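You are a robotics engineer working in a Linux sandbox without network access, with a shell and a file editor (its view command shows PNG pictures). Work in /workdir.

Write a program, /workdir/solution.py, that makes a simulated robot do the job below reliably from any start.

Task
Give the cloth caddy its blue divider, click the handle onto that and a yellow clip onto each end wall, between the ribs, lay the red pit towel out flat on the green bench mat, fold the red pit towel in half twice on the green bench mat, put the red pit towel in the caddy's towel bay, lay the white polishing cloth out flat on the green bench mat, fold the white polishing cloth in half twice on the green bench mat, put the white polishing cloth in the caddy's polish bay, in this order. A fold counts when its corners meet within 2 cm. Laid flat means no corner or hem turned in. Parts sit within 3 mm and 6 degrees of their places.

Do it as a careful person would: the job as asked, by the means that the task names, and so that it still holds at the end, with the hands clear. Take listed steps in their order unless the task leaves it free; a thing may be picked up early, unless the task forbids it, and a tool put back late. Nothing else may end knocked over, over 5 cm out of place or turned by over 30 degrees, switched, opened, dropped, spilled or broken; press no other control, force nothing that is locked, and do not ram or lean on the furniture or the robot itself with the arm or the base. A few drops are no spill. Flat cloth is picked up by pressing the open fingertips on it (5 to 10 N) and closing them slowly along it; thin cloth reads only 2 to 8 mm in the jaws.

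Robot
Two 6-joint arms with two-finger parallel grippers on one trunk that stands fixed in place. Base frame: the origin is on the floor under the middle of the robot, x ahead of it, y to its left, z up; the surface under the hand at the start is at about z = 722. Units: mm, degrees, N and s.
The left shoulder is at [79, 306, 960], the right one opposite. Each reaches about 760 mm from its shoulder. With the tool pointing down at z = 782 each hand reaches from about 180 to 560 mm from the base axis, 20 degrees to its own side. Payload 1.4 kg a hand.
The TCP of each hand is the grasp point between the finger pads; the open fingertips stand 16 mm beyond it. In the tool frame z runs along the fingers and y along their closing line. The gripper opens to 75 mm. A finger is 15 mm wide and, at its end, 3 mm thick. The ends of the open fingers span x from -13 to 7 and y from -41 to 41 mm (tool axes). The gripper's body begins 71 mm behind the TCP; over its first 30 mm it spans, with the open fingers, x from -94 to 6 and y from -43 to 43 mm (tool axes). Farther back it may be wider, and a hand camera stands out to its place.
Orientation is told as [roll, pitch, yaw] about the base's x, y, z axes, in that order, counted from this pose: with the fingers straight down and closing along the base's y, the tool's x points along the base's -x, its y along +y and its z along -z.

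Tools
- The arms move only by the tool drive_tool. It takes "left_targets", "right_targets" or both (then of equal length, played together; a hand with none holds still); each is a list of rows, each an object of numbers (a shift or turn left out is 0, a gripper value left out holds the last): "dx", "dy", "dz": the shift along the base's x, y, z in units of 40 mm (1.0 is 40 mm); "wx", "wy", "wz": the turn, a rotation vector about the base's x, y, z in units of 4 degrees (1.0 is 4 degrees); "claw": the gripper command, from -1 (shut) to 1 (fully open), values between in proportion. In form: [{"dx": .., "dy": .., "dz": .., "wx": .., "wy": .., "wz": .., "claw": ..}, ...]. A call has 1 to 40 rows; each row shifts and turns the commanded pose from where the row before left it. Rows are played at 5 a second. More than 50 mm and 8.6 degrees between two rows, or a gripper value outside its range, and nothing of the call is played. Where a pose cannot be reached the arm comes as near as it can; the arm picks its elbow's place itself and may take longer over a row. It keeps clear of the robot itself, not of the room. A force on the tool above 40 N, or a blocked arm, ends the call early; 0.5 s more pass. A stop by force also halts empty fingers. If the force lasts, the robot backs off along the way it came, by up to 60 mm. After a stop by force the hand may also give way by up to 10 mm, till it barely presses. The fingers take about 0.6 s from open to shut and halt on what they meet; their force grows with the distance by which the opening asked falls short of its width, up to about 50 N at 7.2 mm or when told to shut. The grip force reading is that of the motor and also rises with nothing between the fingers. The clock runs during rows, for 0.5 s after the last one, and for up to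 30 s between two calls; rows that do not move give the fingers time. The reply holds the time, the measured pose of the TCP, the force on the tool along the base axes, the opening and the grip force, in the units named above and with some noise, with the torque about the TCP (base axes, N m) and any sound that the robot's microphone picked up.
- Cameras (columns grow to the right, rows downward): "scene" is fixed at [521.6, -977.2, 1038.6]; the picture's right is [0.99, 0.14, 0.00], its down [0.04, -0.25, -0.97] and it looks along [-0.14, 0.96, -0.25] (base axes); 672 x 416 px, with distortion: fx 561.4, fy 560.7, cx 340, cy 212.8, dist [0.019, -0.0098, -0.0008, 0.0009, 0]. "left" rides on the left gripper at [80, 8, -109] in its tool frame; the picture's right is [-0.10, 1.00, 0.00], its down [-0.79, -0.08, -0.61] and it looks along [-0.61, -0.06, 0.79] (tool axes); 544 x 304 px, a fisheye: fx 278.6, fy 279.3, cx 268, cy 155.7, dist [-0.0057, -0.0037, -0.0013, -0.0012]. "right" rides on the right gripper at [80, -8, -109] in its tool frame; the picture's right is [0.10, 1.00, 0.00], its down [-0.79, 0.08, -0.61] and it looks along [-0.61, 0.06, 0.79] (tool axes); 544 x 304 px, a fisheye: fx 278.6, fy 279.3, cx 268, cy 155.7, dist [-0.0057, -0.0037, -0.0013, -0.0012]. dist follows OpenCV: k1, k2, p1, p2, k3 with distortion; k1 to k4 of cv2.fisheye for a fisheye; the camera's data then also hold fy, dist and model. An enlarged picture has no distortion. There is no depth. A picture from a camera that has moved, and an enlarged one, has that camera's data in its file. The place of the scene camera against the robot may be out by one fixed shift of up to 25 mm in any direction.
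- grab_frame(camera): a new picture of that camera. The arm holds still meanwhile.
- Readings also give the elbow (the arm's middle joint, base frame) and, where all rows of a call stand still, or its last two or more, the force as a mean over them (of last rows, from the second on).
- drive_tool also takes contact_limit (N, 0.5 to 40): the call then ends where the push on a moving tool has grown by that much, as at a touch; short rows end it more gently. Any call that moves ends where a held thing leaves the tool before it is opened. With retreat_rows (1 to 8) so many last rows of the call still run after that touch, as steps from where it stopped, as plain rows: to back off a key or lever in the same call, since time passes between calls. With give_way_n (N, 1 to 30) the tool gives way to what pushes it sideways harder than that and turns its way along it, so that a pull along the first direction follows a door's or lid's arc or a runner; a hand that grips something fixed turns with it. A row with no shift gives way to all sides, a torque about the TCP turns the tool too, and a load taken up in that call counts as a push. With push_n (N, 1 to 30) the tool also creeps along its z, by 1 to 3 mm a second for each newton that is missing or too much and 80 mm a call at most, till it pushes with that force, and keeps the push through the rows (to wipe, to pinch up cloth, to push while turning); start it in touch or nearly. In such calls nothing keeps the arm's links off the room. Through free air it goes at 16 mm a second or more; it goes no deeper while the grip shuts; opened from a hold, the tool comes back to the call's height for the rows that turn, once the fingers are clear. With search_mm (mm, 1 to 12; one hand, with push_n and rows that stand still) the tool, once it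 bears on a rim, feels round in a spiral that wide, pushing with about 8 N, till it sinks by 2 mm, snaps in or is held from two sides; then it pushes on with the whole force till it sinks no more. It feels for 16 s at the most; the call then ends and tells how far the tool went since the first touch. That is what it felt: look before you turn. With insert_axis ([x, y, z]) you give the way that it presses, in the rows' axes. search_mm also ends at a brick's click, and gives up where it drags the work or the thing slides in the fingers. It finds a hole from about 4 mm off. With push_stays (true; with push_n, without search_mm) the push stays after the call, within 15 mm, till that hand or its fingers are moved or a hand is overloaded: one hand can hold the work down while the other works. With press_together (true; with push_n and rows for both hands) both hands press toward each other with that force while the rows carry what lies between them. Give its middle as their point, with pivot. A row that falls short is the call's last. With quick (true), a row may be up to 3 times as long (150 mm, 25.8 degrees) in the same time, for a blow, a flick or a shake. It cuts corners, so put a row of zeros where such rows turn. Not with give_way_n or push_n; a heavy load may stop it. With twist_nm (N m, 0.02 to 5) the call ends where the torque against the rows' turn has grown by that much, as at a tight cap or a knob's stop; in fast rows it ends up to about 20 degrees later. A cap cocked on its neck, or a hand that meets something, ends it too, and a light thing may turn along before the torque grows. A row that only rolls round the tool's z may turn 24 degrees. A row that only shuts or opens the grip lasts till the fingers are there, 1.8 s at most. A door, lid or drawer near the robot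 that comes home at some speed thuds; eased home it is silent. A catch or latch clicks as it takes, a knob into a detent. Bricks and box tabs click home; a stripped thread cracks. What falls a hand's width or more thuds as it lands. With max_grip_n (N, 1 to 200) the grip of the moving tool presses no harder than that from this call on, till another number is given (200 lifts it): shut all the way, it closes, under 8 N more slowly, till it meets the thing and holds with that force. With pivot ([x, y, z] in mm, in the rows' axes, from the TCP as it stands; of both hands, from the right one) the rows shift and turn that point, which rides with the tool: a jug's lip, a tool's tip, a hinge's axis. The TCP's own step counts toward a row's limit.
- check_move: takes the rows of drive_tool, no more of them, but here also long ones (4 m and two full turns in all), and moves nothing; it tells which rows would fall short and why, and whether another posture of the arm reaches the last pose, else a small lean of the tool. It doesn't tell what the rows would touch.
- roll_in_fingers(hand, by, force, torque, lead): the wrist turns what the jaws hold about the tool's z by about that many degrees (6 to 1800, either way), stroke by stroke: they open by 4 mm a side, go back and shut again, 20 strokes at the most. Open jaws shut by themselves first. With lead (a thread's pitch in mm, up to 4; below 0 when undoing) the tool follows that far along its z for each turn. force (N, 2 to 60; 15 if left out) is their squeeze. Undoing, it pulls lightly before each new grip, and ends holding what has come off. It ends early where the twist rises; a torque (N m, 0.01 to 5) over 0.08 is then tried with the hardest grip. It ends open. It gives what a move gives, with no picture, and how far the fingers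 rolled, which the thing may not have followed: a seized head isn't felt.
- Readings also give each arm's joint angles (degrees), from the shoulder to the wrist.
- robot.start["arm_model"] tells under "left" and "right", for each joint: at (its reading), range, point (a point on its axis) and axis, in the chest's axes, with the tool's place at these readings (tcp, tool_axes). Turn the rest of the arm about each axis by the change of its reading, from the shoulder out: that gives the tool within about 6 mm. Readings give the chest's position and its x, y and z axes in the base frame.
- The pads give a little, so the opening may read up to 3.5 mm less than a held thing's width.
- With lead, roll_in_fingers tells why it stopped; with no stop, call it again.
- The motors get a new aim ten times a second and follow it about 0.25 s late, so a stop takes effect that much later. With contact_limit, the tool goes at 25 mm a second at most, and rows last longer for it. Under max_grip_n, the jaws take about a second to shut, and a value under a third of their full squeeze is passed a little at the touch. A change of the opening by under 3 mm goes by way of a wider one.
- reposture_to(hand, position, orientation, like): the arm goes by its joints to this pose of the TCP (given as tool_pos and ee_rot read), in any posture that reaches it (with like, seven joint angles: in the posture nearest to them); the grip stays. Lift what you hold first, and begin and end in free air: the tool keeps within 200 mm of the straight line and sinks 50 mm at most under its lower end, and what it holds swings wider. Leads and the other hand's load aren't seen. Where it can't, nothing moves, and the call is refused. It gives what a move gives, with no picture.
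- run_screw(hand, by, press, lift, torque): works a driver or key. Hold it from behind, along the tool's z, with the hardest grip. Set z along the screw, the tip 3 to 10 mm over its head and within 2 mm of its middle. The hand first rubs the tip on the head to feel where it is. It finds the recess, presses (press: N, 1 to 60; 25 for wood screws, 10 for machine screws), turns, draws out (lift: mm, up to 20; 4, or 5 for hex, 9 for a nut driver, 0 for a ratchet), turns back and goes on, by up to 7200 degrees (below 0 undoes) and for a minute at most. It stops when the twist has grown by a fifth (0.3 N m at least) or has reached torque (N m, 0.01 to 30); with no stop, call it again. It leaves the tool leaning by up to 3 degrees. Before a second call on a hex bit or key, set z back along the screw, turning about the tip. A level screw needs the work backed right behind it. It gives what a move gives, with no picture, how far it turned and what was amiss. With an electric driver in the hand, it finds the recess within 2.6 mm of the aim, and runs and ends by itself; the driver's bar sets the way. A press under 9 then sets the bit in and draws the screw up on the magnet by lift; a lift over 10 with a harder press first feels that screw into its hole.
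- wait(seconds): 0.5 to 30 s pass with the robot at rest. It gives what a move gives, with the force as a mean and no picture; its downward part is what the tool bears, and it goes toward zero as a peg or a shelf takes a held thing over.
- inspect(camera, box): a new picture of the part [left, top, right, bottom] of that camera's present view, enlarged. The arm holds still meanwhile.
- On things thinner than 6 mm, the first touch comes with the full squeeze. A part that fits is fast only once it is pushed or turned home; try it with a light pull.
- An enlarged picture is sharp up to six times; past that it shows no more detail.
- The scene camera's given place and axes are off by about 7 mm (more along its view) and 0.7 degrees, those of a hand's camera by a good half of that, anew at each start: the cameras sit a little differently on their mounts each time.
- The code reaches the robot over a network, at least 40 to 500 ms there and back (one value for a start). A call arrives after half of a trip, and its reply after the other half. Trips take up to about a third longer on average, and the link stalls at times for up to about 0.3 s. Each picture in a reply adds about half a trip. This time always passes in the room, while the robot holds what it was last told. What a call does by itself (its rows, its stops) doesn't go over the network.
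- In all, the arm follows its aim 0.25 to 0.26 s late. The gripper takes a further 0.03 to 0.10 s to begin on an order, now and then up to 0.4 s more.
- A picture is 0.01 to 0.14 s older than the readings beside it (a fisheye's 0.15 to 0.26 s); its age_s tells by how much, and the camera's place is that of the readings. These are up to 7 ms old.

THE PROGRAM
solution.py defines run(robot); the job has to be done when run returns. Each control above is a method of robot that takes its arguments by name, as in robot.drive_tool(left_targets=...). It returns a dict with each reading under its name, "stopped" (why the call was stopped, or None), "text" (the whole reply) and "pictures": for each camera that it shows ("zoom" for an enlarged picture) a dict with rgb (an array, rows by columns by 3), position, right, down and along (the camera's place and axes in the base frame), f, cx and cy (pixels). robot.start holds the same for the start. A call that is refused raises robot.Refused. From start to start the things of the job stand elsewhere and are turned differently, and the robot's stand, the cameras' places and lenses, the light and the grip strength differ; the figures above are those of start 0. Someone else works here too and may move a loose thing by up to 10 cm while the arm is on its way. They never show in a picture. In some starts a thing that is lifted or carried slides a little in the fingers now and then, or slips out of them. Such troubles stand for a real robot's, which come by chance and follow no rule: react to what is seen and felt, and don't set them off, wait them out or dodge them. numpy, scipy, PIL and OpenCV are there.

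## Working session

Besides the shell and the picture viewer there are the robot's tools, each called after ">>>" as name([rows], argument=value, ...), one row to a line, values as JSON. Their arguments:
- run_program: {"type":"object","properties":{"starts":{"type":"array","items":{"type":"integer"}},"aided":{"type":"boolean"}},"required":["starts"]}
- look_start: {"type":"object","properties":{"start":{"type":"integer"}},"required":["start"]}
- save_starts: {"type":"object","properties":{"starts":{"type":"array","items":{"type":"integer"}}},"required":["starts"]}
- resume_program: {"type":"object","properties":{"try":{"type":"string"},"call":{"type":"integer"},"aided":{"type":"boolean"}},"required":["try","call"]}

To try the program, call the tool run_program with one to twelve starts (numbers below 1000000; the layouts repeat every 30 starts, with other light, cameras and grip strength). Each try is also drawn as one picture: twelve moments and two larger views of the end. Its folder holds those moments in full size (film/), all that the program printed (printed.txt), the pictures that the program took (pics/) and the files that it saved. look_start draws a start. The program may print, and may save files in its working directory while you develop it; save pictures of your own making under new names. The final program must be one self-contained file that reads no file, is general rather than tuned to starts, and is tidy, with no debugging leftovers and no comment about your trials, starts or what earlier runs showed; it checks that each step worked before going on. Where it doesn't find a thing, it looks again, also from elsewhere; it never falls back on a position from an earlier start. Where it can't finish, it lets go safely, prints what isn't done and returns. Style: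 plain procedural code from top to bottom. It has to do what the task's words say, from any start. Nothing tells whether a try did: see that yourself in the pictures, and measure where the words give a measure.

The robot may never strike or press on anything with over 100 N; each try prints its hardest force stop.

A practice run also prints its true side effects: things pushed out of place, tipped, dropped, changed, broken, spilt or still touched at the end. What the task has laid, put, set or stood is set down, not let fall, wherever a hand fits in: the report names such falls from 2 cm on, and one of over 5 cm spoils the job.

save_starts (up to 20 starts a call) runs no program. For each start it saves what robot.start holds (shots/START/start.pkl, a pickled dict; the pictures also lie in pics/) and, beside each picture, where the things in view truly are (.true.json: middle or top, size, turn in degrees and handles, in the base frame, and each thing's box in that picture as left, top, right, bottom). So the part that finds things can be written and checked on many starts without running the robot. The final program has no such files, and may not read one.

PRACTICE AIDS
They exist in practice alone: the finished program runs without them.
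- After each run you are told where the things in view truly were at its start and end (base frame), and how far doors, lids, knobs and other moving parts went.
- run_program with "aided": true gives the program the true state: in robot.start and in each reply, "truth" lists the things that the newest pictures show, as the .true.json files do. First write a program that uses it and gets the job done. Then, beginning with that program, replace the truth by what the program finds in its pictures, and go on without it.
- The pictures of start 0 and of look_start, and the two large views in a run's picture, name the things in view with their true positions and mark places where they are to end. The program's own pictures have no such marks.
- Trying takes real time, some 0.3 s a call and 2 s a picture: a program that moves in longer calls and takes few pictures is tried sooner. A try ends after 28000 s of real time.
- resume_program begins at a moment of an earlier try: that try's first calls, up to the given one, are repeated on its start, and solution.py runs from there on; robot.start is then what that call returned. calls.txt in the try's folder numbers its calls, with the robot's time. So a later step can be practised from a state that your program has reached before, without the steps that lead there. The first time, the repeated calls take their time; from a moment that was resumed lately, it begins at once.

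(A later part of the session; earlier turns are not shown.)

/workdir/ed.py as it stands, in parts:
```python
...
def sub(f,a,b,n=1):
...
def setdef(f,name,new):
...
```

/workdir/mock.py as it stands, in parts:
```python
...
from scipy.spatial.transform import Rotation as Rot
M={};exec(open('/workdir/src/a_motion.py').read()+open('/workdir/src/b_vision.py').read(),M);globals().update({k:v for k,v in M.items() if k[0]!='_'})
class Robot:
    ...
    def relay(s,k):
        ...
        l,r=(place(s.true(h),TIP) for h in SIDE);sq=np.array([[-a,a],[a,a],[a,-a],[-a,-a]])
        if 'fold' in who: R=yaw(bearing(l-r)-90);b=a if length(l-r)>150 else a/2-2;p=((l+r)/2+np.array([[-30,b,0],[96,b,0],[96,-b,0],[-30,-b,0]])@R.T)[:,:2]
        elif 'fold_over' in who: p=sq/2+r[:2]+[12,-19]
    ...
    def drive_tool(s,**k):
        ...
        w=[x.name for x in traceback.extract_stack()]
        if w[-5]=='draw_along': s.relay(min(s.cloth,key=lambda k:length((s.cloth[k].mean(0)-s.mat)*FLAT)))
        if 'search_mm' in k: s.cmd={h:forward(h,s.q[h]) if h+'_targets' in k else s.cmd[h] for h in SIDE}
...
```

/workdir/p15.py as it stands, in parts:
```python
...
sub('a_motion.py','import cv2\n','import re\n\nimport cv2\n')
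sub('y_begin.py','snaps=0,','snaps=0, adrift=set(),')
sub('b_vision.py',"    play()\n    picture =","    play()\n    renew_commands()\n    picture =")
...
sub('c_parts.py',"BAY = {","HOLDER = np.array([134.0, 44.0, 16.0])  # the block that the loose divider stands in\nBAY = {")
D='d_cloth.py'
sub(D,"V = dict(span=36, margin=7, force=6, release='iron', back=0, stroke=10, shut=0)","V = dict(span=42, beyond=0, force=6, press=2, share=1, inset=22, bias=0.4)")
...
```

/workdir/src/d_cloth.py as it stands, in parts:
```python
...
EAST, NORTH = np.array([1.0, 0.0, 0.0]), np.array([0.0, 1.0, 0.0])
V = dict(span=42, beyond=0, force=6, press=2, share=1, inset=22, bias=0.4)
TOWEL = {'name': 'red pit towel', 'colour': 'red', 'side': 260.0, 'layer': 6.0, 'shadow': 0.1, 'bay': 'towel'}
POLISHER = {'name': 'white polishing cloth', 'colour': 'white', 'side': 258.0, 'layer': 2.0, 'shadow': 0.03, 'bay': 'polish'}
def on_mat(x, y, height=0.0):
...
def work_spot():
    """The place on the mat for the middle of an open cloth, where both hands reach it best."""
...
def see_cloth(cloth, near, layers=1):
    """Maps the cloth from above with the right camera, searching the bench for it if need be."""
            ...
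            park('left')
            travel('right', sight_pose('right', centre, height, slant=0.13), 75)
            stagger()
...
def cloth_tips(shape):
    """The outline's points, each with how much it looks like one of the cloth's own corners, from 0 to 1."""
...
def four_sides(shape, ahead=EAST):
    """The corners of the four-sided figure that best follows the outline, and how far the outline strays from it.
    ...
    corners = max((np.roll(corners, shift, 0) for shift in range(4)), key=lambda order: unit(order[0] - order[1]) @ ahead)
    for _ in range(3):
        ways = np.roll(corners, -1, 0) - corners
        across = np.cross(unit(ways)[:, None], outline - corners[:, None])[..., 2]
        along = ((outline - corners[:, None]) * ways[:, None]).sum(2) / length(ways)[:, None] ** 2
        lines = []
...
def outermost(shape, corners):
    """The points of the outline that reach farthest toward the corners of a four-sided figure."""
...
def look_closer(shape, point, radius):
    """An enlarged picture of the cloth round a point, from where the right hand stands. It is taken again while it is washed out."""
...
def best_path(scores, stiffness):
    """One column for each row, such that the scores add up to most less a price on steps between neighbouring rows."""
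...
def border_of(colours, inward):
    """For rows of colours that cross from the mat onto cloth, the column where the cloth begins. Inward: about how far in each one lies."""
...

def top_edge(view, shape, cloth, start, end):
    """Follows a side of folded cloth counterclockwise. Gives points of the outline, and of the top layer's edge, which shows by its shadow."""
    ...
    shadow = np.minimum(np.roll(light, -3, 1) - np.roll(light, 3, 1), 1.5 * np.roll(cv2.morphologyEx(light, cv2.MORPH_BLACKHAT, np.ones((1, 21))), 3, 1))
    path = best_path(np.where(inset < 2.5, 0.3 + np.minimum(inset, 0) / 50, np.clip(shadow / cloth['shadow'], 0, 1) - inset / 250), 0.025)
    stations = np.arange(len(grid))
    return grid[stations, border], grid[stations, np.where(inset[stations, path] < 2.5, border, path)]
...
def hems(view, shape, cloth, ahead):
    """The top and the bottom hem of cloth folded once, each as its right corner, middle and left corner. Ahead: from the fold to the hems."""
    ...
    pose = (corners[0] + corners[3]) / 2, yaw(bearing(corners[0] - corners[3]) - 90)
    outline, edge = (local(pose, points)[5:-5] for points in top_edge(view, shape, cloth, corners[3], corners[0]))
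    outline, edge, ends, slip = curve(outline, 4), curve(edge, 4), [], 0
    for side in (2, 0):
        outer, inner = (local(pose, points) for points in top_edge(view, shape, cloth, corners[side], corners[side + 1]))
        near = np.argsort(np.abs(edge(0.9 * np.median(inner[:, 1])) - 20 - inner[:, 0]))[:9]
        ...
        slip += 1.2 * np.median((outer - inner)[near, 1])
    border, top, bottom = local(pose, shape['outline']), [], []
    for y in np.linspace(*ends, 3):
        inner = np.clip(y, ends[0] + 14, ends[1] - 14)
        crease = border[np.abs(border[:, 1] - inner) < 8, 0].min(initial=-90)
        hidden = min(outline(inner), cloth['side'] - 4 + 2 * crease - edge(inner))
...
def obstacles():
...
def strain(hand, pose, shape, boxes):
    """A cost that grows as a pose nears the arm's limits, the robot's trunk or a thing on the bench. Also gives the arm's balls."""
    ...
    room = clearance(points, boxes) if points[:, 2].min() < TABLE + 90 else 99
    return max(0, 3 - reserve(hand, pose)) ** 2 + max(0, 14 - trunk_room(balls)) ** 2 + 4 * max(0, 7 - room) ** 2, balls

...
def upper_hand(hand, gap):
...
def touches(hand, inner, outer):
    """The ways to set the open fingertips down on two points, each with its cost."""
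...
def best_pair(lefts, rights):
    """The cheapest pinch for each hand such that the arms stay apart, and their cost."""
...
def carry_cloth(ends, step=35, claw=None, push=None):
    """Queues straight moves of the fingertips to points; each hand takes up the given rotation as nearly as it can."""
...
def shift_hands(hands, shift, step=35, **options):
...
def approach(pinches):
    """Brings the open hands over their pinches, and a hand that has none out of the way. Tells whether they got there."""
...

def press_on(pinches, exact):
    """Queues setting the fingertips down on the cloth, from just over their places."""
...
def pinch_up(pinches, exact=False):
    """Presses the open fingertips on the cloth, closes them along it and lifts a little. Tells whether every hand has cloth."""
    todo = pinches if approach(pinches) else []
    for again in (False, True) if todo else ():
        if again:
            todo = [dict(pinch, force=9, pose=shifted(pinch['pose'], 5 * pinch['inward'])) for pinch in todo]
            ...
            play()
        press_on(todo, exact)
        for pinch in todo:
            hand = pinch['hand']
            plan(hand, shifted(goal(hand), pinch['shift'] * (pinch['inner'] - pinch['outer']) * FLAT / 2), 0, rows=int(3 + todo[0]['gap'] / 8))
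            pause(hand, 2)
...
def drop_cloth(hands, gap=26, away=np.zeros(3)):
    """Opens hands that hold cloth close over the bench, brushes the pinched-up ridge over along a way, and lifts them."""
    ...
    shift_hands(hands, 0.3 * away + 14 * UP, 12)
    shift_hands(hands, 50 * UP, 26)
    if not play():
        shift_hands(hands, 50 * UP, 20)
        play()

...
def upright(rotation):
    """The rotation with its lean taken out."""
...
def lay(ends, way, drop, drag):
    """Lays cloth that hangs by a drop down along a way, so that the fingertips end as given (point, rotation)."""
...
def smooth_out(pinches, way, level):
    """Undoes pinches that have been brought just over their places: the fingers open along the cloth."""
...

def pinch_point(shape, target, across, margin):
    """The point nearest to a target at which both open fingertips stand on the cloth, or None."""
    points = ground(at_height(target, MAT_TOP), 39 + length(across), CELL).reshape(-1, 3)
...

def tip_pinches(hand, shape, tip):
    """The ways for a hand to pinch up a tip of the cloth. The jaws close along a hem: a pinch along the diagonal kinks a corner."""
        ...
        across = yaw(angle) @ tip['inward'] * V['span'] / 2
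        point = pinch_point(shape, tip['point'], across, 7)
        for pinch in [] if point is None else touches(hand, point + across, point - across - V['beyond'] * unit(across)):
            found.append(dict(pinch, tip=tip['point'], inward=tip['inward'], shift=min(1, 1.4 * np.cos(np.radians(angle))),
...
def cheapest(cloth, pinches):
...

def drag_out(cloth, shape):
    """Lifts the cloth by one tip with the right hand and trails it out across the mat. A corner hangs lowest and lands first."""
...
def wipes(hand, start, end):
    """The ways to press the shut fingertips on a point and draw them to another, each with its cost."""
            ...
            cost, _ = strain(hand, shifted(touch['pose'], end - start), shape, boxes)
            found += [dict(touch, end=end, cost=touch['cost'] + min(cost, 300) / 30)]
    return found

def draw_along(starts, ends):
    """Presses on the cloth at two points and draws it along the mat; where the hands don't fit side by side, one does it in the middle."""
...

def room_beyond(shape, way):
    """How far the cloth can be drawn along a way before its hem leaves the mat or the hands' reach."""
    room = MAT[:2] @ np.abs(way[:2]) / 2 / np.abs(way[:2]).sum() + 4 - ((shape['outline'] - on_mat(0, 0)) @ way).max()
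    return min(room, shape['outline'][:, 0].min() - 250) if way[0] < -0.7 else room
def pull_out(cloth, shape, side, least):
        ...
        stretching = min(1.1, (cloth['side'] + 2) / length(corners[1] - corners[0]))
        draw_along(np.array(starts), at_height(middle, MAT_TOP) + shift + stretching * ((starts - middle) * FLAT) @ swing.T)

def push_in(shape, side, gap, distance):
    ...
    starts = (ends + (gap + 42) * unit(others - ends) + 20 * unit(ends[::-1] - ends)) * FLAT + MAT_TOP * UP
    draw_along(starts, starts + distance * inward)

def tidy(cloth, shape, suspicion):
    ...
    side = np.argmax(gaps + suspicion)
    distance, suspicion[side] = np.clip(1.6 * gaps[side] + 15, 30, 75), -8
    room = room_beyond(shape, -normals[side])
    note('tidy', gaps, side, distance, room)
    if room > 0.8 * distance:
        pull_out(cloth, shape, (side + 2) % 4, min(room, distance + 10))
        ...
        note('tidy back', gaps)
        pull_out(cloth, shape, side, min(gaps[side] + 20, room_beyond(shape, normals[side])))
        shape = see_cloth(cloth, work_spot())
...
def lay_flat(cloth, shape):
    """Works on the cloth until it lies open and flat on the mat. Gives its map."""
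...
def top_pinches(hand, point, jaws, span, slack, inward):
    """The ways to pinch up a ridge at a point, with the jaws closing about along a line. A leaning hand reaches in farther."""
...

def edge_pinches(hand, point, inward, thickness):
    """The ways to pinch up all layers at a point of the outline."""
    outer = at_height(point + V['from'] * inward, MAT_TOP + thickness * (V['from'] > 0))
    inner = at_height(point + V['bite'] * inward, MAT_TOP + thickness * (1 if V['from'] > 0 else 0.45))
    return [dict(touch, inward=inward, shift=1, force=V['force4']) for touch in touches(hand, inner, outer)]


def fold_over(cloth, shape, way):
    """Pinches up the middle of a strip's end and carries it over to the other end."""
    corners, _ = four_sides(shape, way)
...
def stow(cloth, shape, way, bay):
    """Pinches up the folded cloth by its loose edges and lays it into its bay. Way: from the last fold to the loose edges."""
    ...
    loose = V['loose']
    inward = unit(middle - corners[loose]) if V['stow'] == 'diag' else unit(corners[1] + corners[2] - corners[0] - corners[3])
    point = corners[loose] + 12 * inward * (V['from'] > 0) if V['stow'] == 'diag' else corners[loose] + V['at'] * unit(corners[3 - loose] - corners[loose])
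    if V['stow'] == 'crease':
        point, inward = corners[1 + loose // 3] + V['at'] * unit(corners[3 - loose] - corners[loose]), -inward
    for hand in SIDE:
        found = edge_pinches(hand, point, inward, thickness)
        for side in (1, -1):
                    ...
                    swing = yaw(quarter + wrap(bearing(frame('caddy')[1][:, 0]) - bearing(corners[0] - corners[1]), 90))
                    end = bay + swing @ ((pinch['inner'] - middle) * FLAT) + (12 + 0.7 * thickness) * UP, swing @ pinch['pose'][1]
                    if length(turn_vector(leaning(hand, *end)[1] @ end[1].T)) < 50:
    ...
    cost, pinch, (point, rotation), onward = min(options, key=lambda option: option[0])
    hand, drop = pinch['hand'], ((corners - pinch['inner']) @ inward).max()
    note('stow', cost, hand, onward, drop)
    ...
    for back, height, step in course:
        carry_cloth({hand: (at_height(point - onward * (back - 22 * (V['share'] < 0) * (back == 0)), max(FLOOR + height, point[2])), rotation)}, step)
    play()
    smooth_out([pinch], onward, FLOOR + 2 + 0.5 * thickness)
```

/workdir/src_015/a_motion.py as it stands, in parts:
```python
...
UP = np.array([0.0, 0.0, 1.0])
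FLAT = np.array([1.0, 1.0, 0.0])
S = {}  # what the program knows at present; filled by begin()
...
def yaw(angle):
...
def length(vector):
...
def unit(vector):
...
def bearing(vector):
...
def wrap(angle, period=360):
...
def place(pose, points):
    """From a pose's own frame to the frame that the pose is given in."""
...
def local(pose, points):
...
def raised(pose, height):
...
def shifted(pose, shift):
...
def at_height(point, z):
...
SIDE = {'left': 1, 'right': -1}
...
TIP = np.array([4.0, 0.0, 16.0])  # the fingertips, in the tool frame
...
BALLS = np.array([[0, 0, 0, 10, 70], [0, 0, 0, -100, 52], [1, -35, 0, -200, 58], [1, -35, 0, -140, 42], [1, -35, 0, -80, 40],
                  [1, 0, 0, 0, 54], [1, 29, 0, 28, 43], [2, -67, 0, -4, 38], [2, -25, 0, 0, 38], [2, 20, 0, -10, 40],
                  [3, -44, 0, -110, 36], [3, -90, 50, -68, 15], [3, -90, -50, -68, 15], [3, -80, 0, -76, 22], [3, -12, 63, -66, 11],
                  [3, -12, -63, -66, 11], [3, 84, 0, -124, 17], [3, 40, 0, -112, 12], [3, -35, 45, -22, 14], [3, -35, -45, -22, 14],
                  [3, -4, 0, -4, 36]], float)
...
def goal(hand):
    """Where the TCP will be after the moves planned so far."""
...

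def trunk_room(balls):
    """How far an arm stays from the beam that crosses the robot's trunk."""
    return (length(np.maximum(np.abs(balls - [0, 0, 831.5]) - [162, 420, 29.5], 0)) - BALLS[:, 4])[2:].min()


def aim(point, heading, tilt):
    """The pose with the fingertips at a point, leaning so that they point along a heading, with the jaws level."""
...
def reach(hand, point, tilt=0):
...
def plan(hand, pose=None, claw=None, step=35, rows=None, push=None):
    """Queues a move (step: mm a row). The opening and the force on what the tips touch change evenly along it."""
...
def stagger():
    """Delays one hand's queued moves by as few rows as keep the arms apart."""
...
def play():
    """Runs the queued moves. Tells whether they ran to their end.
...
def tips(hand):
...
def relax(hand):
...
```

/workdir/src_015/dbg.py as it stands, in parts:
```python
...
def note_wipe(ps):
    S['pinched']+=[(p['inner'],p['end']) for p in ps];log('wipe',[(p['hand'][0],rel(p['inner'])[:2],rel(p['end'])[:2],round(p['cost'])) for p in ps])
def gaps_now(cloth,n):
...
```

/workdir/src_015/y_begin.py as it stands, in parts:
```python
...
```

```bash
cd /workdir && cat > p1.py <<'E'
from ed import *
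f='d_cloth.py'
sub(f,"def top_edge(view, shape, cloth, start, end):","def top_edge(view, shape, cloth, start, end, most):")
sub(f,"    path = best_path(np.where(inset < 2.5, 0.3 + np.minimum(inset, 0) / 50, np.clip(shadow / cloth['shadow'], 0, 1) - inset / 250), 0.025)\n",
"    scores = np.clip(shadow / cloth['shadow'], 0, 1) - inset / 250 - np.maximum(inset - most, 0) / 25\n    path = best_path(np.where(inset < 2.5, 0.3 + np.minimum(inset, 0) / 50, scores), 0.025)\n")
sub(f,'''    outline, edge = (local(pose, points)[5:-5] for points in top_edge(view, shape, cloth, corners[3], corners[0]))
''','''    border, top, bottom = local(pose, shape['outline']), [], []
    excess = np.maximum(np.ptp(border[:, :2], axis=0) * [2, 1] - cloth['side'], 0)
    outline, edge = (local(pose, points)[5:-5] for points in top_edge(view, shape, cloth, corners[3], corners[0], excess[0] + 14))
''')
sub(f,"corners[side], corners[side + 1]))","corners[side], corners[side + 1], excess[1] + 10))")
sub(f,"    border, top, bottom = local(pose, shape['outline']), [], []\n    for y in","    for y in")
sub('y_begin.py',"    for hand in SIDE:\n        forget","    S['lens'] = {key: robot.start['pictures']['right'][key] for key in ('f', 'cx', 'cy')}\n    for hand in SIDE:\n        forget")
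setdef('a_motion.py','trunk_room','''
def trunk_room(balls):
    """How far an arm stays from the robot's trunk and the beam that crosses it."""
    beam = length(np.maximum(np.abs(balls - [0, 0, 831.5]) - [162, 420, 29.5], 0)) - BALLS[:, 4] - 10 * (BALLS[:, 1] > 80)
    return min(beam[2:].min(), length(np.maximum(np.abs(balls[0, :2]) - [62, 90], 0)) - BALLS[0, 4])
''')
setdef(f,'draw_along','''
def draw_along(starts, strokes, force=3.5):
    """Presses on the cloth at one or two points and draws it by a stroke at each. Where two hands don't fit, one works in the middle."""
    starts, ends, pair = np.array(starts), np.add(starts, strokes), None
    if len(starts) == 2:
        left = int((starts[1] - starts[0]) @ [-0.4, 1, 0] > 0)
        _, pair = best_pair(wipes('left', starts[left], ends[left]), wipes('right', starts[1 - left], ends[1 - left]))
    pair = pair or sorted(wipes('right', starts.mean(0), ends.mean(0)), key=lambda touch: touch['cost'])[:1]
    strokes = {touch['hand']: touch['stroke'] for touch in pair}
    note_wipe(pair)
    if not pair or not approach(pair):
        return
    shift_hands(strokes, -11 * UP, 5, push=-force * UP)
    play()
    ends = {hand: tips(hand) + stroke for hand, stroke in strokes.items()}
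    for hand, stroke in strokes.items():
        S['push'][hand] = force * (V['drag'] * unit(stroke) - UP)
    for attempt in range(7):
        rests = {hand: (ends[hand] - tips(hand)) * FLAT for hand in strokes}
        note_stroke(attempt, rests, strokes)
        rests = {hand: rest + 0.7 * attempt * unit(rest) for hand, rest in rests.items() if rest @ unit(strokes[hand]) > 1 + length(strokes[hand]) / 25}
        if rests:
            carry_cloth({hand: (place(goal(hand), TIP) + rest, goal(hand)[1]) for hand, rest in rests.items()}, 8)
        if not rests or not play():
            break
    for hand in strokes:
        relax(hand)
    shift_hands(strokes, 10 * UP)
    shift_hands(strokes, 40 * UP, 25)
    play()
''')
sub(f,"dict(touch, end=end, cost","dict(touch, stroke=(end - start) * FLAT, cost")
sub(f,"draw_along(np.array(starts), at_height(middle, MAT_TOP) + shift + stretching * ((starts - middle) * FLAT) @ swing.T)","draw_along(starts, (middle + shift + stretching * (starts - middle) @ swing.T - starts) * FLAT)")
sub(f,"draw_along(starts, starts + distance * inward)","draw_along(starts, distance * inward)")
sub(f,"np.clip(1.6 * gaps[side] + 15, 30, 75), -8\n    room = room_beyond(shape, -normals[side])","np.clip(2 * gaps[side] + 14, 30, 80), -8\n    room = room_beyond(shape, -normals[side], 14)")
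sub(f,"    if room > 0.8 * distance:","    if room > 0.9 * distance and V['pull']:")
sub(f,"min(gaps[side] + 20, room_beyond(shape, normals[side]))","min(1.5 * gaps[side] + 12, room_beyond(shape, normals[side], -4))")
sub(f,'''def room_beyond(shape, way):
    """How far the cloth can be drawn along a way before its hem leaves the mat or the hands' reach."""''','''def room_beyond(shape, way, overhang):
    """How far the cloth can be drawn along a way before its hem overhangs the mat by so much or leaves the hands' reach."""''')
sub(f,".sum() + 4 - ((shape",".sum() + overhang - ((shape")
setdef(f,'press_on','''
def overlap(cloth):
    """How far the right hand's open fingertips, pressed on a hem, reach in over it."""
    view, depths = look('right', FINGERS), np.arange(-30, 16, 0.5)
    pose = view['tool']
    grid = place(pose, [7, 0, 16 + cloth['layer'] / 3]) + np.arange(-20, 21, 4)[:, None, None] * pose[1][:, 1] + depths[:, None] * unit(pose[1][:, 0] * FLAT)
    colours = np.nan_to_num(sample(view['rgb'], project(view, grid)))
    rough = np.cumsum((colours[..., 0] < 0.85 * colours[..., 1]) - 0.5, 1).argmax(1)
    return -np.median(depths[border_of(colours, depths - depths[rough, None])])


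def press_on(pinches, exact):
    """Queues setting the fingertips down on the cloth, from just over their places."""
    for pinch in pinches:
        hand, pose = pinch['hand'], pinch['pose']
        if exact:
            hover(hand, pose, 9)
            line_up(hand, pose, tolerance=1.1)
        else:
            plan(hand, shifted(pose, 0.6 * (place(pose, TIP) - tips(hand)).clip(-6, 6) * FLAT), rows=2)
    for pinch in pinches:
        hand, level = pinch['hand'], place(pinch['pose'], TIP)[2]
        if exact:
            dip(hand, tips(hand)[2] - level, 2)
        plan(hand, raised(goal(hand), 0.6 * (MAT_TOP - level)), rows=2, push=-pinch.get('force', 6) * UP)


def settle_on_hem(pinch):
    """Sets the right hand's fingertips down anew until they stand on the bottom hem alone."""
    for _ in range(3):
        miss = V['overlap'] - overlap(pinch['hem of'])
        note('overlap', V['overlap'] - miss)
        if abs(miss) < 1.3:
            break
        pinch['pose'] = shifted(pinch['pose'], np.clip(miss, -6, 6) * pinch['inward'])
        relax('right')
        plan('right', raised(goal('right'), 14), rows=2)
        press_on([pinch], True)
''')
sub(f,'''        press_on(todo, exact)
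''','''        press_on(todo, exact)
        if 'hem of' in todo[-1]:
            settle_on_hem(todo[-1])
''')
sub(f,"    for again in (False, True) if todo else ():\n","    for again in range(2 - ('hem of' in pinches[-1])) if todo else ():\n")
sub(f,"    shift_hands(hands, 50 * UP, 26)\n    if not play():\n        shift_hands(hands, 50 * UP, 20)\n        play()","    for _ in range(3):\n        shift_hands(hands, 50 * UP, 26, claw=max(gap, 44))\n        if play():\n            break")
setdef(f,'fold','''
def drape(cloth, pinches, thickness, middle, way):
    """Pinches up both ends of a line, lifts it till the halves hang together, and lays them down along a way, about a middle point."""
    if not pinches or not pinch_up(pinches, True):
        return False
    line = unit((pinches[0]['inner'] + pinches[0]['outer'] - pinches[1]['inner'] - pinches[1]['outer']) * FLAT)
    swing = yaw(wrap(bearing(way) + 90 - bearing(line), 180))
    half, drop = length(tips('left') - tips('right')) / 2 + 0.5, cloth['side'] / 2 - pinches[0]['gap'] / 2 + 4
    lead = middle + way * (drop - cloth['side'] / 4) + (8 + 2 * thickness) * UP
    shift_hands(SIDE, (drop - 10) * UP, 22)
    if lay({pinch['hand']: (lead + SIDE[pinch['hand']] * half * swing @ line, swing @ pinch['pose'][1]) for pinch in pinches}, way, drop + 3, 60):
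        note_held('placed', pinches)
        drop_cloth(list(SIDE), 22 + 2 * thickness, V['brush'] * way)
    return True


def edge_point(shape, point, inward):
    """Where a line through a point enters the cloth's outline."""
    edge = shape['outline'][np.abs((shape['outline'] - point) @ np.cross(inward, UP)) < 32]
    return point + inward * np.percentile((edge - point) @ inward, 25) if len(edge) else point


def first_fold(cloth, shape, middle, way):
    """Folds the open cloth in half. The top half is left a little short, so that its hem can be seen and drawn into place."""
    corners = outermost(shape, four_sides(shape)[0])
    ends = np.array([corners[0] + corners[1], corners[2] + corners[3]]) / 2
    line, options = unit(ends[0] - ends[1]), []
    ahead = np.cross(line, UP)
    for hand, end, inset in zip(SIDE, ends, (9, 11)):
        inward = -SIDE[hand] * line
        point = at_height(edge_point(shape, end + V['short'] * ahead, inward) + inset * inward, MAT_TOP + cloth['layer'])
        options.append(top_pinches(hand, point, ahead, 56, 20, inward))
    return drape(cloth, best_pair(*options)[1], cloth['layer'], middle, way)


def square_up(cloth, middle, ahead):
    """Draws the top hem of the once folded cloth along till it lies just inside the bottom one. Gives the map and the bottom hem, or None."""
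    for attempt in range(7):
        shape = see_cloth(cloth, middle + 30 * ahead, 2)
        if not 0.44 < shape['open'] < 0.66 or four_sides(shape, ahead)[1] > 40:
            return None
        top, bottom = hems(look_closer(shape, shape['middle'] + 45 * ahead, 160), shape, cloth, ahead)
        note_hems(cloth, top, bottom)
        along = unit(top[2] - top[0])
        out = np.cross(along, UP)
        strokes = (bottom - top) * FLAT - np.outer([5, V['margin'], 5], out)
        if length(strokes).max() > 60:
            return None
        if length(strokes[::2]).max() > 6 + 1.5 * attempt:
            insets = [16 if stroke @ out > -16 else 85 for stroke in strokes[::2]]
            draw_along(top[::2] + np.outer([14, -14], along) - np.outer(insets, out) + cloth['layer'] * UP, strokes[::2], V['wipe'])
        elif abs(strokes[1] @ out - 0.4) > 1.3 + 0.2 * attempt:
            draw_along([top[1] - (16 if strokes[1] @ out > -18 else 85) * out + cloth['layer'] * UP], strokes[1] @ out * out, V['wipe'])
        else:
            return shape, bottom
    return None


def hem_pinches(cloth, shape, point, out):
    """The ways for the right hand to pinch up the narrow strip of the bottom layer that shows beyond the top hem."""
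    ends = [edge_point(shape, point + side * 28 * np.cross(UP, out), -out) for side in (-1, 1)]
    out = np.cross(unit(ends[1] - ends[0]), UP)
    point, found = at_height(np.mean(ends, 0) - (V['overlap'] - 2) * out, MAT_TOP + cloth['layer']), []
    for tilt in (-8, 1, 9, 17, 25):
        pose = aim(point, bearing(out), tilt)
        cost, balls = strain('right', pose, upper_hand('right', 53), obstacles())
        found.append({'hand': 'right', 'inner': point - 28 * pose[1][:, 1], 'outer': point + 28 * pose[1][:, 1], 'pose': pose, 'gap': 53, 'shift': 0,
                      'inward': -out, 'balls': balls, 'cost': cost / 20 + abs(tilt - V['tilt']) / 3, 'hem of': cloth})
    return found


def second_fold(cloth, shape, hem, middle, way):
    """Folds the strip in half. The right hand holds the bottom layer alone, which carries the top one without slipping it."""
    along = unit(hem[2] - hem[0])
    out = np.cross(along, UP)
    corners, _ = four_sides(shape, out)
    bias = np.sign(way @ along) * along * 0.9 * (cloth['layer'] - 2)  # the half that ends up below takes the longer way round
    crease = at_height(edge_point(shape, (corners[1] + corners[2]) / 2 + bias, out) + 8 * out, MAT_TOP + 2 * cloth['layer'])
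    cost, pinches = best_pair(top_pinches('left', crease, along, V['span2'], 20, out), hem_pinches(cloth, shape, hem[1] + bias, out))
    note('fold pair', cost)
    return drape(cloth, pinches, 2 * cloth['layer'], middle, way)
''')
setdef(f,'fold_over','')
sub(f,"sight_pose('right', centre, height, slant=0.13)","sight_pose('right', centre, height, slant=0.13 if layers == 1 else 0.2)")
sub(f,"V = dict(span=42, beyond=0, force=6, press=2, share=1, inset=22, bias=0.4)","V = dict(span=42, beyond=0, press=2, share=1, drag=0.45, pull=1, brush=32, margin=9, overlap=5, tilt=1, wipe=3, short=6, span2=62)")
# unfolding
sub(f,"def tip_pinches(hand, shape, tip):","def tip_pinches(hand, shape, tip, margin=7):")
sub(f,"across, 7)\n        for pinch in [] if point is None else touches(hand, point + across, point - across - V['beyond'] * unit(across)):","across, margin)\n        for pinch in [] if point is None else touches(hand, point + across, point - across - V['beyond'] * (margin < 10) * unit(across)):")
setdef(f,'drag_out','''
def drag_out(cloth, shape, corner=None):
    """Lifts the cloth by one tip with the right hand and trails it out across the mat. A corner hangs lowest and lands first.

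    Given a corner of folded cloth, it pinches well inside of that, where only the top layer comes up."""
    tips_seen = cloth_tips(shape) if corner is None else sorted(cloth_tips(shape), key=lambda tip: length(tip['point'] - corner))[:1]
    pinch = cheapest(cloth, [dict(pinch, cost=pinch['cost'] - 4 * tip['likeness'] - pinch['shift'] - length(tip['point'] - shape['middle']) / 25)
                             for tip in tips_seen for pinch in tip_pinches('right', shape, tip, 7 if corner is None else 22)])
    if corner is not None:
        pinch.update(pose=raised(pinch['pose'], cloth['layer'] / shape['open']), force=3.5)
    if not pinch_up([pinch]):
        return
    way = frame('mat')[1] @ yaw(-38)[:, 0]
    rotation = yaw(wrap(bearing(way) - bearing(pinch['inward']), 180)) @ upright(pinch['pose'][1])
    carry_cloth({'right': (at_height((pinch['tip'] + shape['middle']) / 2, MAT_TOP + 290), upright(pinch['pose'][1]))})
    if lay({'right': (work_spot() + 175 * way + 18 * UP, rotation)}, way, 1.41 * cloth['side'] - 50, 10):
        drop_cloth(['right'], 36, 22 * way)
''')
setdef(f,'edge_pinches','''
def edge_pinches(hand, point, inward, thickness):
    """The ways to pinch up all layers at a point of the outline."""
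    outer, inner = at_height(point - 6 * inward, MAT_TOP), at_height(point + 56 * inward, MAT_TOP + 0.45 * thickness)
    if V['stow'] in ('loose', 'centre'):
        outer, inner = (at_height(point + 31 * inward + side * 39 * np.cross(UP, inward), MAT_TOP) for side in (1, -1))
        return [dict(touch, inward=inward, shift=0, force=4, held=(outer + inner) / 2) for touch in touches(hand, inner, outer)]
    return [dict(touch, inward=inward, shift=1, force=8, held=inner) for touch in touches(hand, inner, outer)]
''')
sub(f,'''    inward = unit(middle - corners[loose]) if V['stow'] == 'diag' else unit(corners[1] + corners[2] - corners[0] - corners[3])
    point = corners[loose] + 12 * inward * (V['from'] > 0) if V['stow'] == 'diag' else corners[loose] + V['at'] * unit(corners[3 - loose] - corners[loose])
''','''    inward = unit(corners[1] + corners[2] - corners[0] - corners[3])
    point = corners[loose] + V['at'] * unit(corners[3 - loose] - corners[loose])
    if V['stow'] in ('loose', 'centre'):
        point = corners[loose - 2 * (V['stow'] == 'centre')]
        inward = unit(middle - point)
''')
sub(f,"((pinch['inner'] - middle) * FLAT)","((pinch['held'] - middle) * FLAT)")
sub(f,"((corners - pinch['inner']) @ inward)","((corners - pinch['held']) @ inward)")
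sub(f,"    if V['stow'] == 'crease':\n        course","    if V['stow'] in ('crease', 'centre'):\n        course")
sub(f,"(back - 22 * (V['share'] < 0) * (back == 0))","(back - V['on'] * (back == 0))")
sub(f,"    smooth_out([pinch], onward, FLOOR + 2 + 0.5 * thickness)","    if V['stow'] in ('loose', 'centre'):\n        drop_cloth([hand], 50)\n    else:\n        smooth_out([pinch], onward, FLOOR + 2 + 0.5 * thickness)")
sub('dbg.py',"S['pinched']+=[(p['inner'],p['end']) for p in ps];log('wipe',[(p['hand'][0],rel(p['inner'])[:2],rel(p['end'])[:2],round(p['cost'])) for p in ps])",
"S['pinched']+=[(p['inner'],p['inner']+p['stroke']) for p in ps];log('wipe',[(p['hand'][0],rel(p['inner'])[:2],p['stroke'][:2].round().tolist(),round(np.degrees(np.arccos(min(1,-p['pose'][1][2,2]))))) for p in ps])")
open('src/dbg.py','a').write('''def note_stroke(n,rests,strokes): log('  rest',n,*[np.array([rests[h]@unit(strokes[h]),np.cross(unit(strokes[h]),rests[h])[2],tips(h)[2]-724]) for h in rests])
MOCK='mock' in os.getcwd()
def note_hems(cloth,top,bot):
    u=unit((top[2]-top[0])*FLAT);B=np.c_[np.cross(u,UP),u];o=own(cloth);est=(bot-top)@B;tr=[]
    T=sorted(V['T'],key=lambda i:o[i]@u);Bo=sorted(set(range(4))-set(T),key=lambda i:o[i]@u);V['order']=[T[0],Bo[0],Bo[1],T[1]]
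    for k,t,b in zip((0,2),T,Bo):
        tr.append((o[b]-o[t])@B)
        if V.get('hybrid') and not MOCK: top[k,:2]=o[t,:2];bot[k,:2]=o[b,:2]
    if V.get('hybrid') and not MOCK: bot[1]+=u*((tr[0][1]+tr[1][1])/2-est[1,1])/2
    if MOCK: V['mockn']=V.get('mockn',0)+1;top[:]=bot-np.outer([[25,20,12],[5,15,5],[5,V['margin'],5]][(V['mockn']-1)%3],B[:,0])
    log('HEMS est',*est,'true',*tr)
''')
s=open('mock.py').read()
s=s.replace("if 'fold' in who: R=","if 'drape' in who: R=").replace("b=a if length(l-r)>150","b=a if length(l-r)>170").replace("if w[-5]=='draw_along':","if w[-5]=='draw_along' and 'tidy' in w:")
open('mock.py','w').write(s)
E
python3 p1.py; cat > src/e11.py <<'E'
LIMIT=2150
class Late(Exception): pass
def late(t):
    if time.time()-T0>t or S['reply']['time_s']>t*.5: raise Late()
def draw(n,shape):
    late(1700)
    V['span'],V['beyond']=[(44,0),(60,0),(43,13)][RNG.integers(3)]
    V['press'],V['share']=[(2,1),(2,-1)][RNG.integers(2)];V['pull']=RNG.random()<.65
    log('--- op',n,S['reply']['time_s'],*[V[k] for k in('span','beyond','press','share','pull')])
def stow_variant(real):
    V['stow']=RNG.choice(['mid','mid','loose','centre','crease']);V['at']=30 if V['stow']=='mid' else 50
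    V['press'],V['share'],V['on']=[(0,.5,6),(1,-1,28)][RNG.integers(2) if V['stow']=='mid' else 0]
    log('===== stow',S['reply']['time_s'],'real' if real else 'trial',*[V[k] for k in('stow','at','press','share')])
def stack(cloth,m,w):
    shape=see_cloth(cloth,m,4);c=four_sides(shape,w)[0];look_closer(shape,(2*c[3]+c.mean(0))/3,85)
    o=own(cloth)[V['order']];q=(o-o[1])@np.c_[w,np.cross(w,UP)]
    log('STACK',cloth['colour'],'gap',float(gaps_now(cloth,2)),*q[[0,2,3]],'z',o[:,2]-724);return shape,o
def do(cloth,last):
    V.update(tries=10,draw=draw,hybrid=True);S['cloth']=cloth;shape=see_cloth(cloth,on_mat(70,-250))
    for round_ in range(4):
        if round_:
            late(1650);V['span']=48;log('===== unfold',S['reply']['time_s']);shape=see_cloth(cloth,work_spot())
            if shape['open']<.7: drag_out(cloth,shape,on_mat(90,-160));shape=see_cloth(cloth,work_spot())
        try: shape=lay_flat(cloth,shape);log('FLAT')
        except RuntimeError as e:
            log(e);shape=see_cloth(cloth,work_spot())
            if shape['open']<.85: continue
        red=cloth['colour']=='red';e=RNG.choice([3.5,6.5])
        V.update(overlap=e,margin=e+RNG.choice([2.5,5]),tilt=RNG.choice([1,9]),wipe=RNG.choice([2,3.5]),span2=RNG.choice([58,72]),short=6,brush=32)
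        late(1800);log('===== fold',cloth['colour'],S['reply']['time_s'],{k:V[k] for k in('overlap','margin','tilt','wipe','span2')})
        way=frame('mat')[1]@yaw(155)[:,0];mid=on_mat(np.clip(395-frame('mat')[0][0],-38,5),12);V['T']=list(np.argsort(own(cloth)[:,0])[2:])
        if not first_fold(cloth,shape,mid,way): continue
        got=square_up(cloth,mid,-way)
        if not got: continue
        late(1950);V['brush']=RNG.choice([8,30]);log('===== fold2',S['reply']['time_s'],V['brush'])
        w=yaw(16)[:,0];m2=mid+[0,10,0];V['loose']=3
        if not second_fold(cloth,*got,m2,-w): continue
        shape,o=stack(cloth,m2,w)
        for i in range(3):
            if gaps_now(cloth,2)>60 and not MOCK or time.time()-T0>1950: break
            out=np.cross(w,UP);goal_=(o[0]+o[1])/2;d=(goal_-o)*FLAT;q=(o[2]-o[3])@np.c_[w,out]
            if length(d[2])>9 and q.max()>11: k=2;p=o[2]-w*(5 if q[0]>q[1] else 12)-out*(5 if q[0]<=q[1] else 12)
            elif length(d[3])>8: k=3;p=o[3]-13*(w+out)
            else: break
            log('nudge',k);draw_along([at_height(p,MAT_TOP+(k+1)*cloth['layer'])],d[k].clip(-45,45),V['wipe']);shape,o=stack(cloth,m2,w)
        note_scene()
        if gaps_now(cloth,2)>40 and not MOCK: continue
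        if time.time()-T0<1850:
            stow_variant(False);m2=on_mat(-20,20);stow(cloth,shape,w,m2);shape=see_cloth(cloth,m2,4)
            w=yaw(45)@unit((own(cloth).mean(0)-shape['middle'])*FLAT) if not MOCK else w
        if last and time.time()-T0<1300 and not (MOCK and round_): continue
        late(2040);stow_variant(True);bay=place(frame('caddy'),[BAY[cloth['bay']],0,FLOOR]);stow(cloth,shape,w,bay)
        park('right');travel('left',sight_pose('left',bay,260),75);stagger();look('left');note_cloth(cloth,'stowed')
        return True
def main(robot):
    begin(robot);survey()
    S['holder']=((on_mat(190,75,30),np.eye(3)),np.array([30.,180,64]))
    S['fitted']=[((np.array([0,0,746.]),yaw(90)),PLATE),((np.array([0,0,777.]),yaw(90)),TAB),((np.array([0,0,788.]),yaw(90)),SIZE['handle'])]
    jobs=[POLISHER,TOWEL][::1 if START%2 else -1]
    try:
        if do(jobs[0],False): late(1500);do(jobs[1],True)
    except Late: log('LATE')
E
./build.sh e11 && ./mk.sh 0 1 17 25
```

```text
0 calls 383 sim s 933 lowest 723 cpu 34.0 [('do>lay_flat>tidy>push_in>draw_along', (56, 'right', [-2.0, 100.0, 24.0, -3.0, 104.0, 64.0])), ('do>lay_flat>tidy>pull_out>draw_along', (170, 'left', [-23.0, 97.0, 30.0, -5.0, 80.0, -70.0]))] {('arms', 'do>second_fold>drape>pinch_up>settle_on_hem>overlap>look>look'): (10, 212, 1), ('arms', 'do>second_fold>drape>pinch_up>approach'): (9, 209, 24), ('arms', 'do>second_fold>drape>pinch_up>press_on>line_up'): (8, 210, 0), ('arms', 'do>lay_flat>tidy>push_in>draw_along'): (4, 28
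17 calls 388 sim s 945 lowest 724 cpu 39.2 [('do>lay_flat>spread>pinch_up', (38, 'right', [5.0, 85.0, 27.0, 71.0, 91.0, 56.0])), ('do>lay_flat>tidy>pull_out>draw_along', (51, 'left', [-67.0, 91.0, 27.0, 14.0, 94.0, 0.0]))] {('arms', 'do>second_fold>drape>pinch_up>approach'): (9, 98, 24), ('arms', 'do>second_fold>drape>pinch_up>press_on>line_up'): (8, 224, 0), ('arms', 'do>second_fold>drape>pinch_up>settle_on_hem>overlap>look>look'): (9, 102, 0), ('beam', 'do>lay_flat>tidy>push_in>draw_along'): (-38, 194, 7)}
1 calls 362 sim s 894 lowest 723 cpu 35.2 [('do>lay_flat>tidy>pull_out>draw_along', (165, 'left', [-70.0, 91.0, 30.0, 21.0, 101.0, 25.0])), ('do>second_fold>drape>lay>carried', (212, 'right', [1.0, 59.0, 46.0, 87.0, 85.0, 47.0]))] {('beam', 'do>lay_flat>tidy>push_in>draw_along'): (-40, 274, 6), ('beam', 'do>lay_flat>tidy>pull_out>draw_along'): (-10, 170, 5), ('beam', 'do>second_fold>drape>pinch_up>approach'): (5, 203, 18)}
25 calls 371 sim s 914 lowest 723 cpu 34.5 [('do>lay_flat>tidy>push_in>draw_along', (177, 'left', [-72.0, 93.0, 25.0, 15.0, 91.0, -3.0]))] {('beam', 'do>lay_flat>tidy>push_in>draw_along'): (-39, 182, 17)}
```

```bash
cd /workdir && grep -v "locate\|line\|fingertips\|true\|uneven\|SHAPE" /tmp/mock_start1/log.txt | cut -c1-170 | head -60; grep -h "fold pair\|EXC\|Error\| stow " /tmp/mock_start*/log.txt | cut -c1-100 | head -40; sed -n 19,24p mock.py; sed -n 51,65p mock.py | cut -c1-200
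```

```text
28 --- op 0 50.2 60 0 2 -1 False
28 tips [(0, 0.9), (3, 0.9), (2, 0.9), (-1, 0.8)]
30 shut right open 3 tilt 0 dir 115 off [29.1  0.7 -0.5] Fz -0.4 20.0
31 lifted [3] [[-71, -198, -1], [-89, -251, 12], [57, -317, -1], [67, -212, -1]]
32 placed [([-82, 20, 14], 3)] own [[-71, -198, -1], [-89, -251, 12], [57, -317, -1], [67, -212, -1]]
35 --- op 1 70.2 44 0 2 1 False
35 tips [(0, 0.9), (2, 0.9), (3, 0.9), (-1, 0.9)]
35 pair 0.9 5.47 0 -1
37 shut left open 3 tilt 22 dir -141 off [23.2 -1.5 -0.7] Fz -0.8 20.0
37 shut right open 3 tilt 0 dir -133 off [21.7 -0.9 -1.0] Fz -0.4 20.0
38 lifted [3, 3] [[-103, 68, 3], [-43, 68, 3], [-23, 138, 3], [137, -52, 3]]
39 spread 208.34 49.93 away False 138
40 placed [([-71, 110, 13], 3), ([-70, -100, 15], 3)] own [[-103, 68, 3], [-43, 68, 3], [-23, 138, 3], [137, -52, 3]]
45 --- op 2 101.0 44 0 2 1 True
45 tidy [ 1.8 11.0  2.0 20.0] 3 54.02 -6.84
45 wipe [('l', [66, 109], [-54.0, 5.0], 30), ('r', [38, -105], [-54.0, 5.0], 0)]
47   rest 0 [54.0  0.0 -0.5] [54.0  0.0 -0.7]
48   rest 1 [53.7  0.4 -1.7] [53.5  2.4 -1.4]
49   rest 2 [53.7  0.4 -1.7] [53.5  2.5 -1.4]
50   rest 3 [53.7  0.4 -1.7] [53.5  2.5 -1.4]
51   rest 4 [53.7  0.4 -1.7] [53.5  2.5 -1.4]
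52   rest 5 [54.2  0.9 -1.7] [53.5  2.5 -1.4]
53   rest 6 [54.2  0.9 -1.7] [53.5  2.5 -1.4]
57 FLAT
57 ===== fold white 133.0 {'overlap': 3.5, 'margin': 8.5, 'tilt': 1.0, 'wipe': 2.0, 'span2': 72.0}
61 shut left open 3 tilt 22 dir 0 off [26.5 -3.6  0.0] Fz -0.8 20.0
61 shut right open 3 tilt 0 dir 0 off [26.2  2.0 -0.7] Fz -0.4 20.0
62 lifted [3, 3] [[-102, 137, 3], [156, 137, 3], [156, -121, 3], [-102, -121, 3]]
63 placed [([16, 133, 12], 3), ([-81, -75, 13], 3)] own [[-102, 137, 3], [156, 137, 3], [156, -121, 3], [-102, -121, 3]]
67 wipe [('l', [75, 105], [6.0, -3.0], 30), ('r', [-38, -104], [18.0, -8.0], 0)]
69   rest 0 [ 7.0  0.0 -0.3] [20.0  0.0  0.6]
70   rest 1 [ 7.1  3.1 -0.9] [-8.4 -1.3  2.2]
71   rest 2 [ 7.1  3.1 -0.9] [-8.4 -1.3  2.2]
72   rest 3 [-25.7  -7.1  10.9] [-8.4 -1.3  2.2]
76 wipe [('r', [21, -2], [6.0, -3.0], 0)]
78   rest 0 [6.5 0.0 0.8]
79   rest 1 [-4.5 -2.9  0.4]
83 ===== fold2 194.4 30
83 fold pair 5.39
89 overlap 5.5
92 overlap 3.5
93 shut left open 3 tilt 52 dir 65 off [36.7 -5.8  0.9] Fz -0.8 20.0
93 shut right open 3 tilt 8 dir 65 off [29.4 -3.9 -0.5] Fz -0.4 20.0
94 lifted [3, 3] [[-4, 159, 3], [110, 106, 3], [1, -128, 3], [-113, -74, 3]]
95 placed [([-45, 69, 15], 3), ([-13, -44, 15], 3)] own [[-4, 159, 3], [110, 106, 3], [1, -128, 3], [-113, -74, 3]]
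99 STACK white gap 177.49 [126.0  -0.1] [  -0.1 -125.0] [ 125.9 -125.1] z [3.0 3.0 3.0 3.0]
99 nudge 3
99 wipe [('r', [30, 107], [-26.0, -45.0], 0)]
101   rest 0 [52.0  0.0  2.5]
102   rest 1 [-8.3  2.0  0.7]
106 STACK white gap 177.49 [126.0  -0.1] [  -0.1 -125.0] [ 125.9 -125.1] z [3.0 3.0 3.0 3.0]
106 nudge 3
106 wipe [('r', [30, 107], [-26.0, -45.0], 0)]
108   rest 0 [52.0  0.0  1.9]
109   rest 1 [-3.5  2.2  2.5]
113 STACK white gap 177.49 [126.0  -0.1] [  -0.1 -125.0] [ 125.9 -125.1] z [3.0 3.0 3.0 3.0]
113 nudge 3
113 wipe [('r', [30, 107], [-26.0, -45.0], 0)]
115   rest 0 [52.0 -0.0  2.6]
116   rest 1 [-6.1  3.6  1.4]
84 fold pair 11.99
124 ===== stow 278.4 trial loose 50 0 0.5
124 stow 0.0 right [ 0.7 -0.7  0.0] 137.03
133 ===== stow 303.8 real crease 50 0 0.5
133 stow 2.2 left [-1.0  0.0  0.0] 62.3
208 fold pair 7.72
249 ===== stow 596.2 trial loose 50 0 0.5
249 stow 0.0 right [ 0.7 -0.7  0.0] 143.81
320 fold pair 11.16
364 ===== stow 879.0 trial crease 50 0 0.5
364 stow 0.0 right [-1.0  0.0  0.0] 68.38
373 ===== stow 905.0 real crease 50 0 0.5
373 stow 0.0 right [-1.0  0.0  0.0] 70.11
83 fold pair 5.39
121 ===== stow 274.0 trial mid 30 0 0.5
121 stow 0.0 right [ 1.0 -0.0  0.0] 68.16
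130 ===== stow 300.8 real crease 50 0 0.5
130 stow 0.0 right [-1.0  0.0  0.0] 69.1
202 fold pair 5.92
239 ===== stow 579.2 trial mid 30 0 0.5
239 stow 0.0 right [ 1.0 -0.0  0.0] 63.47
301 fold pair 9.06
343 ===== stow 839.8 trial mid 30 1 -1
343 stow 0.0 right [ 1.0 -0.0  0.0] 63.43
352 ===== stow 866.6 real mid 30 0 0.5
352 stow 5.2 left [ 1.0 -0.0  0.0] 62.46
190 EXC ion.py", line 1951, in run
    raise RuntimeError(f'no loose {name} was found standing upright')
RuntimeError: no loose clip was found standing upright
97 fold pair 10.39
143 ===== stow 319.6 trial mid 30 0 0.5
143 stow 0.0 right [ 1.0 -0.0  0.0] 68.43
152 ===== stow 346.4 real loose 50 0 0.5
152 stow 5.17 right [ 0.7 -0.7  0.0] 144.16
222 fold pair 10.69
264 ===== stow 618.6 trial mid 30 0 0.5
264 stow 0.0 right [ 1.0 -0.0  0.0] 63.39
327 fold pair 10.69
369 ===== stow 889.4 trial mid 30 0 0.5
369 stow 0.0 right [ 1.0 -0.0  0.0] 63.52
    def room(s,h):
        t=s.true(h);r=place(t,TIP)[2]-724.5
        for P in s.parts:
            if P['held'] and P['held'][0]==h:
                c=compose(t,P['held'][1])[0];x,y,_=abs(c-s.cad);k=P['name'][0]
                r=min(r,c[2]-(757 if k=='b' else 788 if k=='c' and x<6 and y<20 else 761 if k=='y' and x>160 and y<20 else 733))
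          for h in SIDE:
            if h+'_targets' not in k: continue
            r=k[h+'_targets'][i]
            d=40*np.array([r.get(a,0) for a in('dx','dy','dz')],float);w=4*np.array([r.get(a,0) for a in('wx','wy','wz')],float)
            assert np.linalg.norm(d)<=50*q and np.linalg.norm(w)<=8.6*q and abs(r.get('claw',0))<=1,(d,w)
            s.cmd[h]=(s.cmd[h][0]+d,turn(w)@s.cmd[h][1]);c=inverse(h,s.cmd[h]);b=(DEAD_BAND-PLAY)*s.rng.uniform(.9,1.2,6)
            if (c<JOINT_LOW-[5,5,12,5,5,5]).any() or (c>JOINT_HIGH+3.9).any(): s.lim.setdefault('>'.join([x.name for x in traceback.extract_stack()][3:-4]),(s.n,h,c.round().tolist()))
            q0=s.q[h].copy();q1=np.clip(q0,c-b,c+b);r0=s.room(h)
            for a_ in np.arange(1,11)/10 if r0<60 else [1]:
                s.q[h]=q0+a_*(q1-q0)
                if s.room(h)<min(0,r0)-1e-9: a_-=.1;s.q[h]=q0+a_*(q1-q0);break
            if a_<1:
                for P in s.parts:
                    if P['held'] and P['name'][0]!='b' and P['pose'][0][2]>750 and not P.get('snap') and s.st[h+'_opening']<30: P['snap']=1;s.st['text']='heard: snap'
            p,R=forward(h,s.q[h]);t=s.true(h);tip=place(t,TIP);s.low=min(s.low,tip[2])
```

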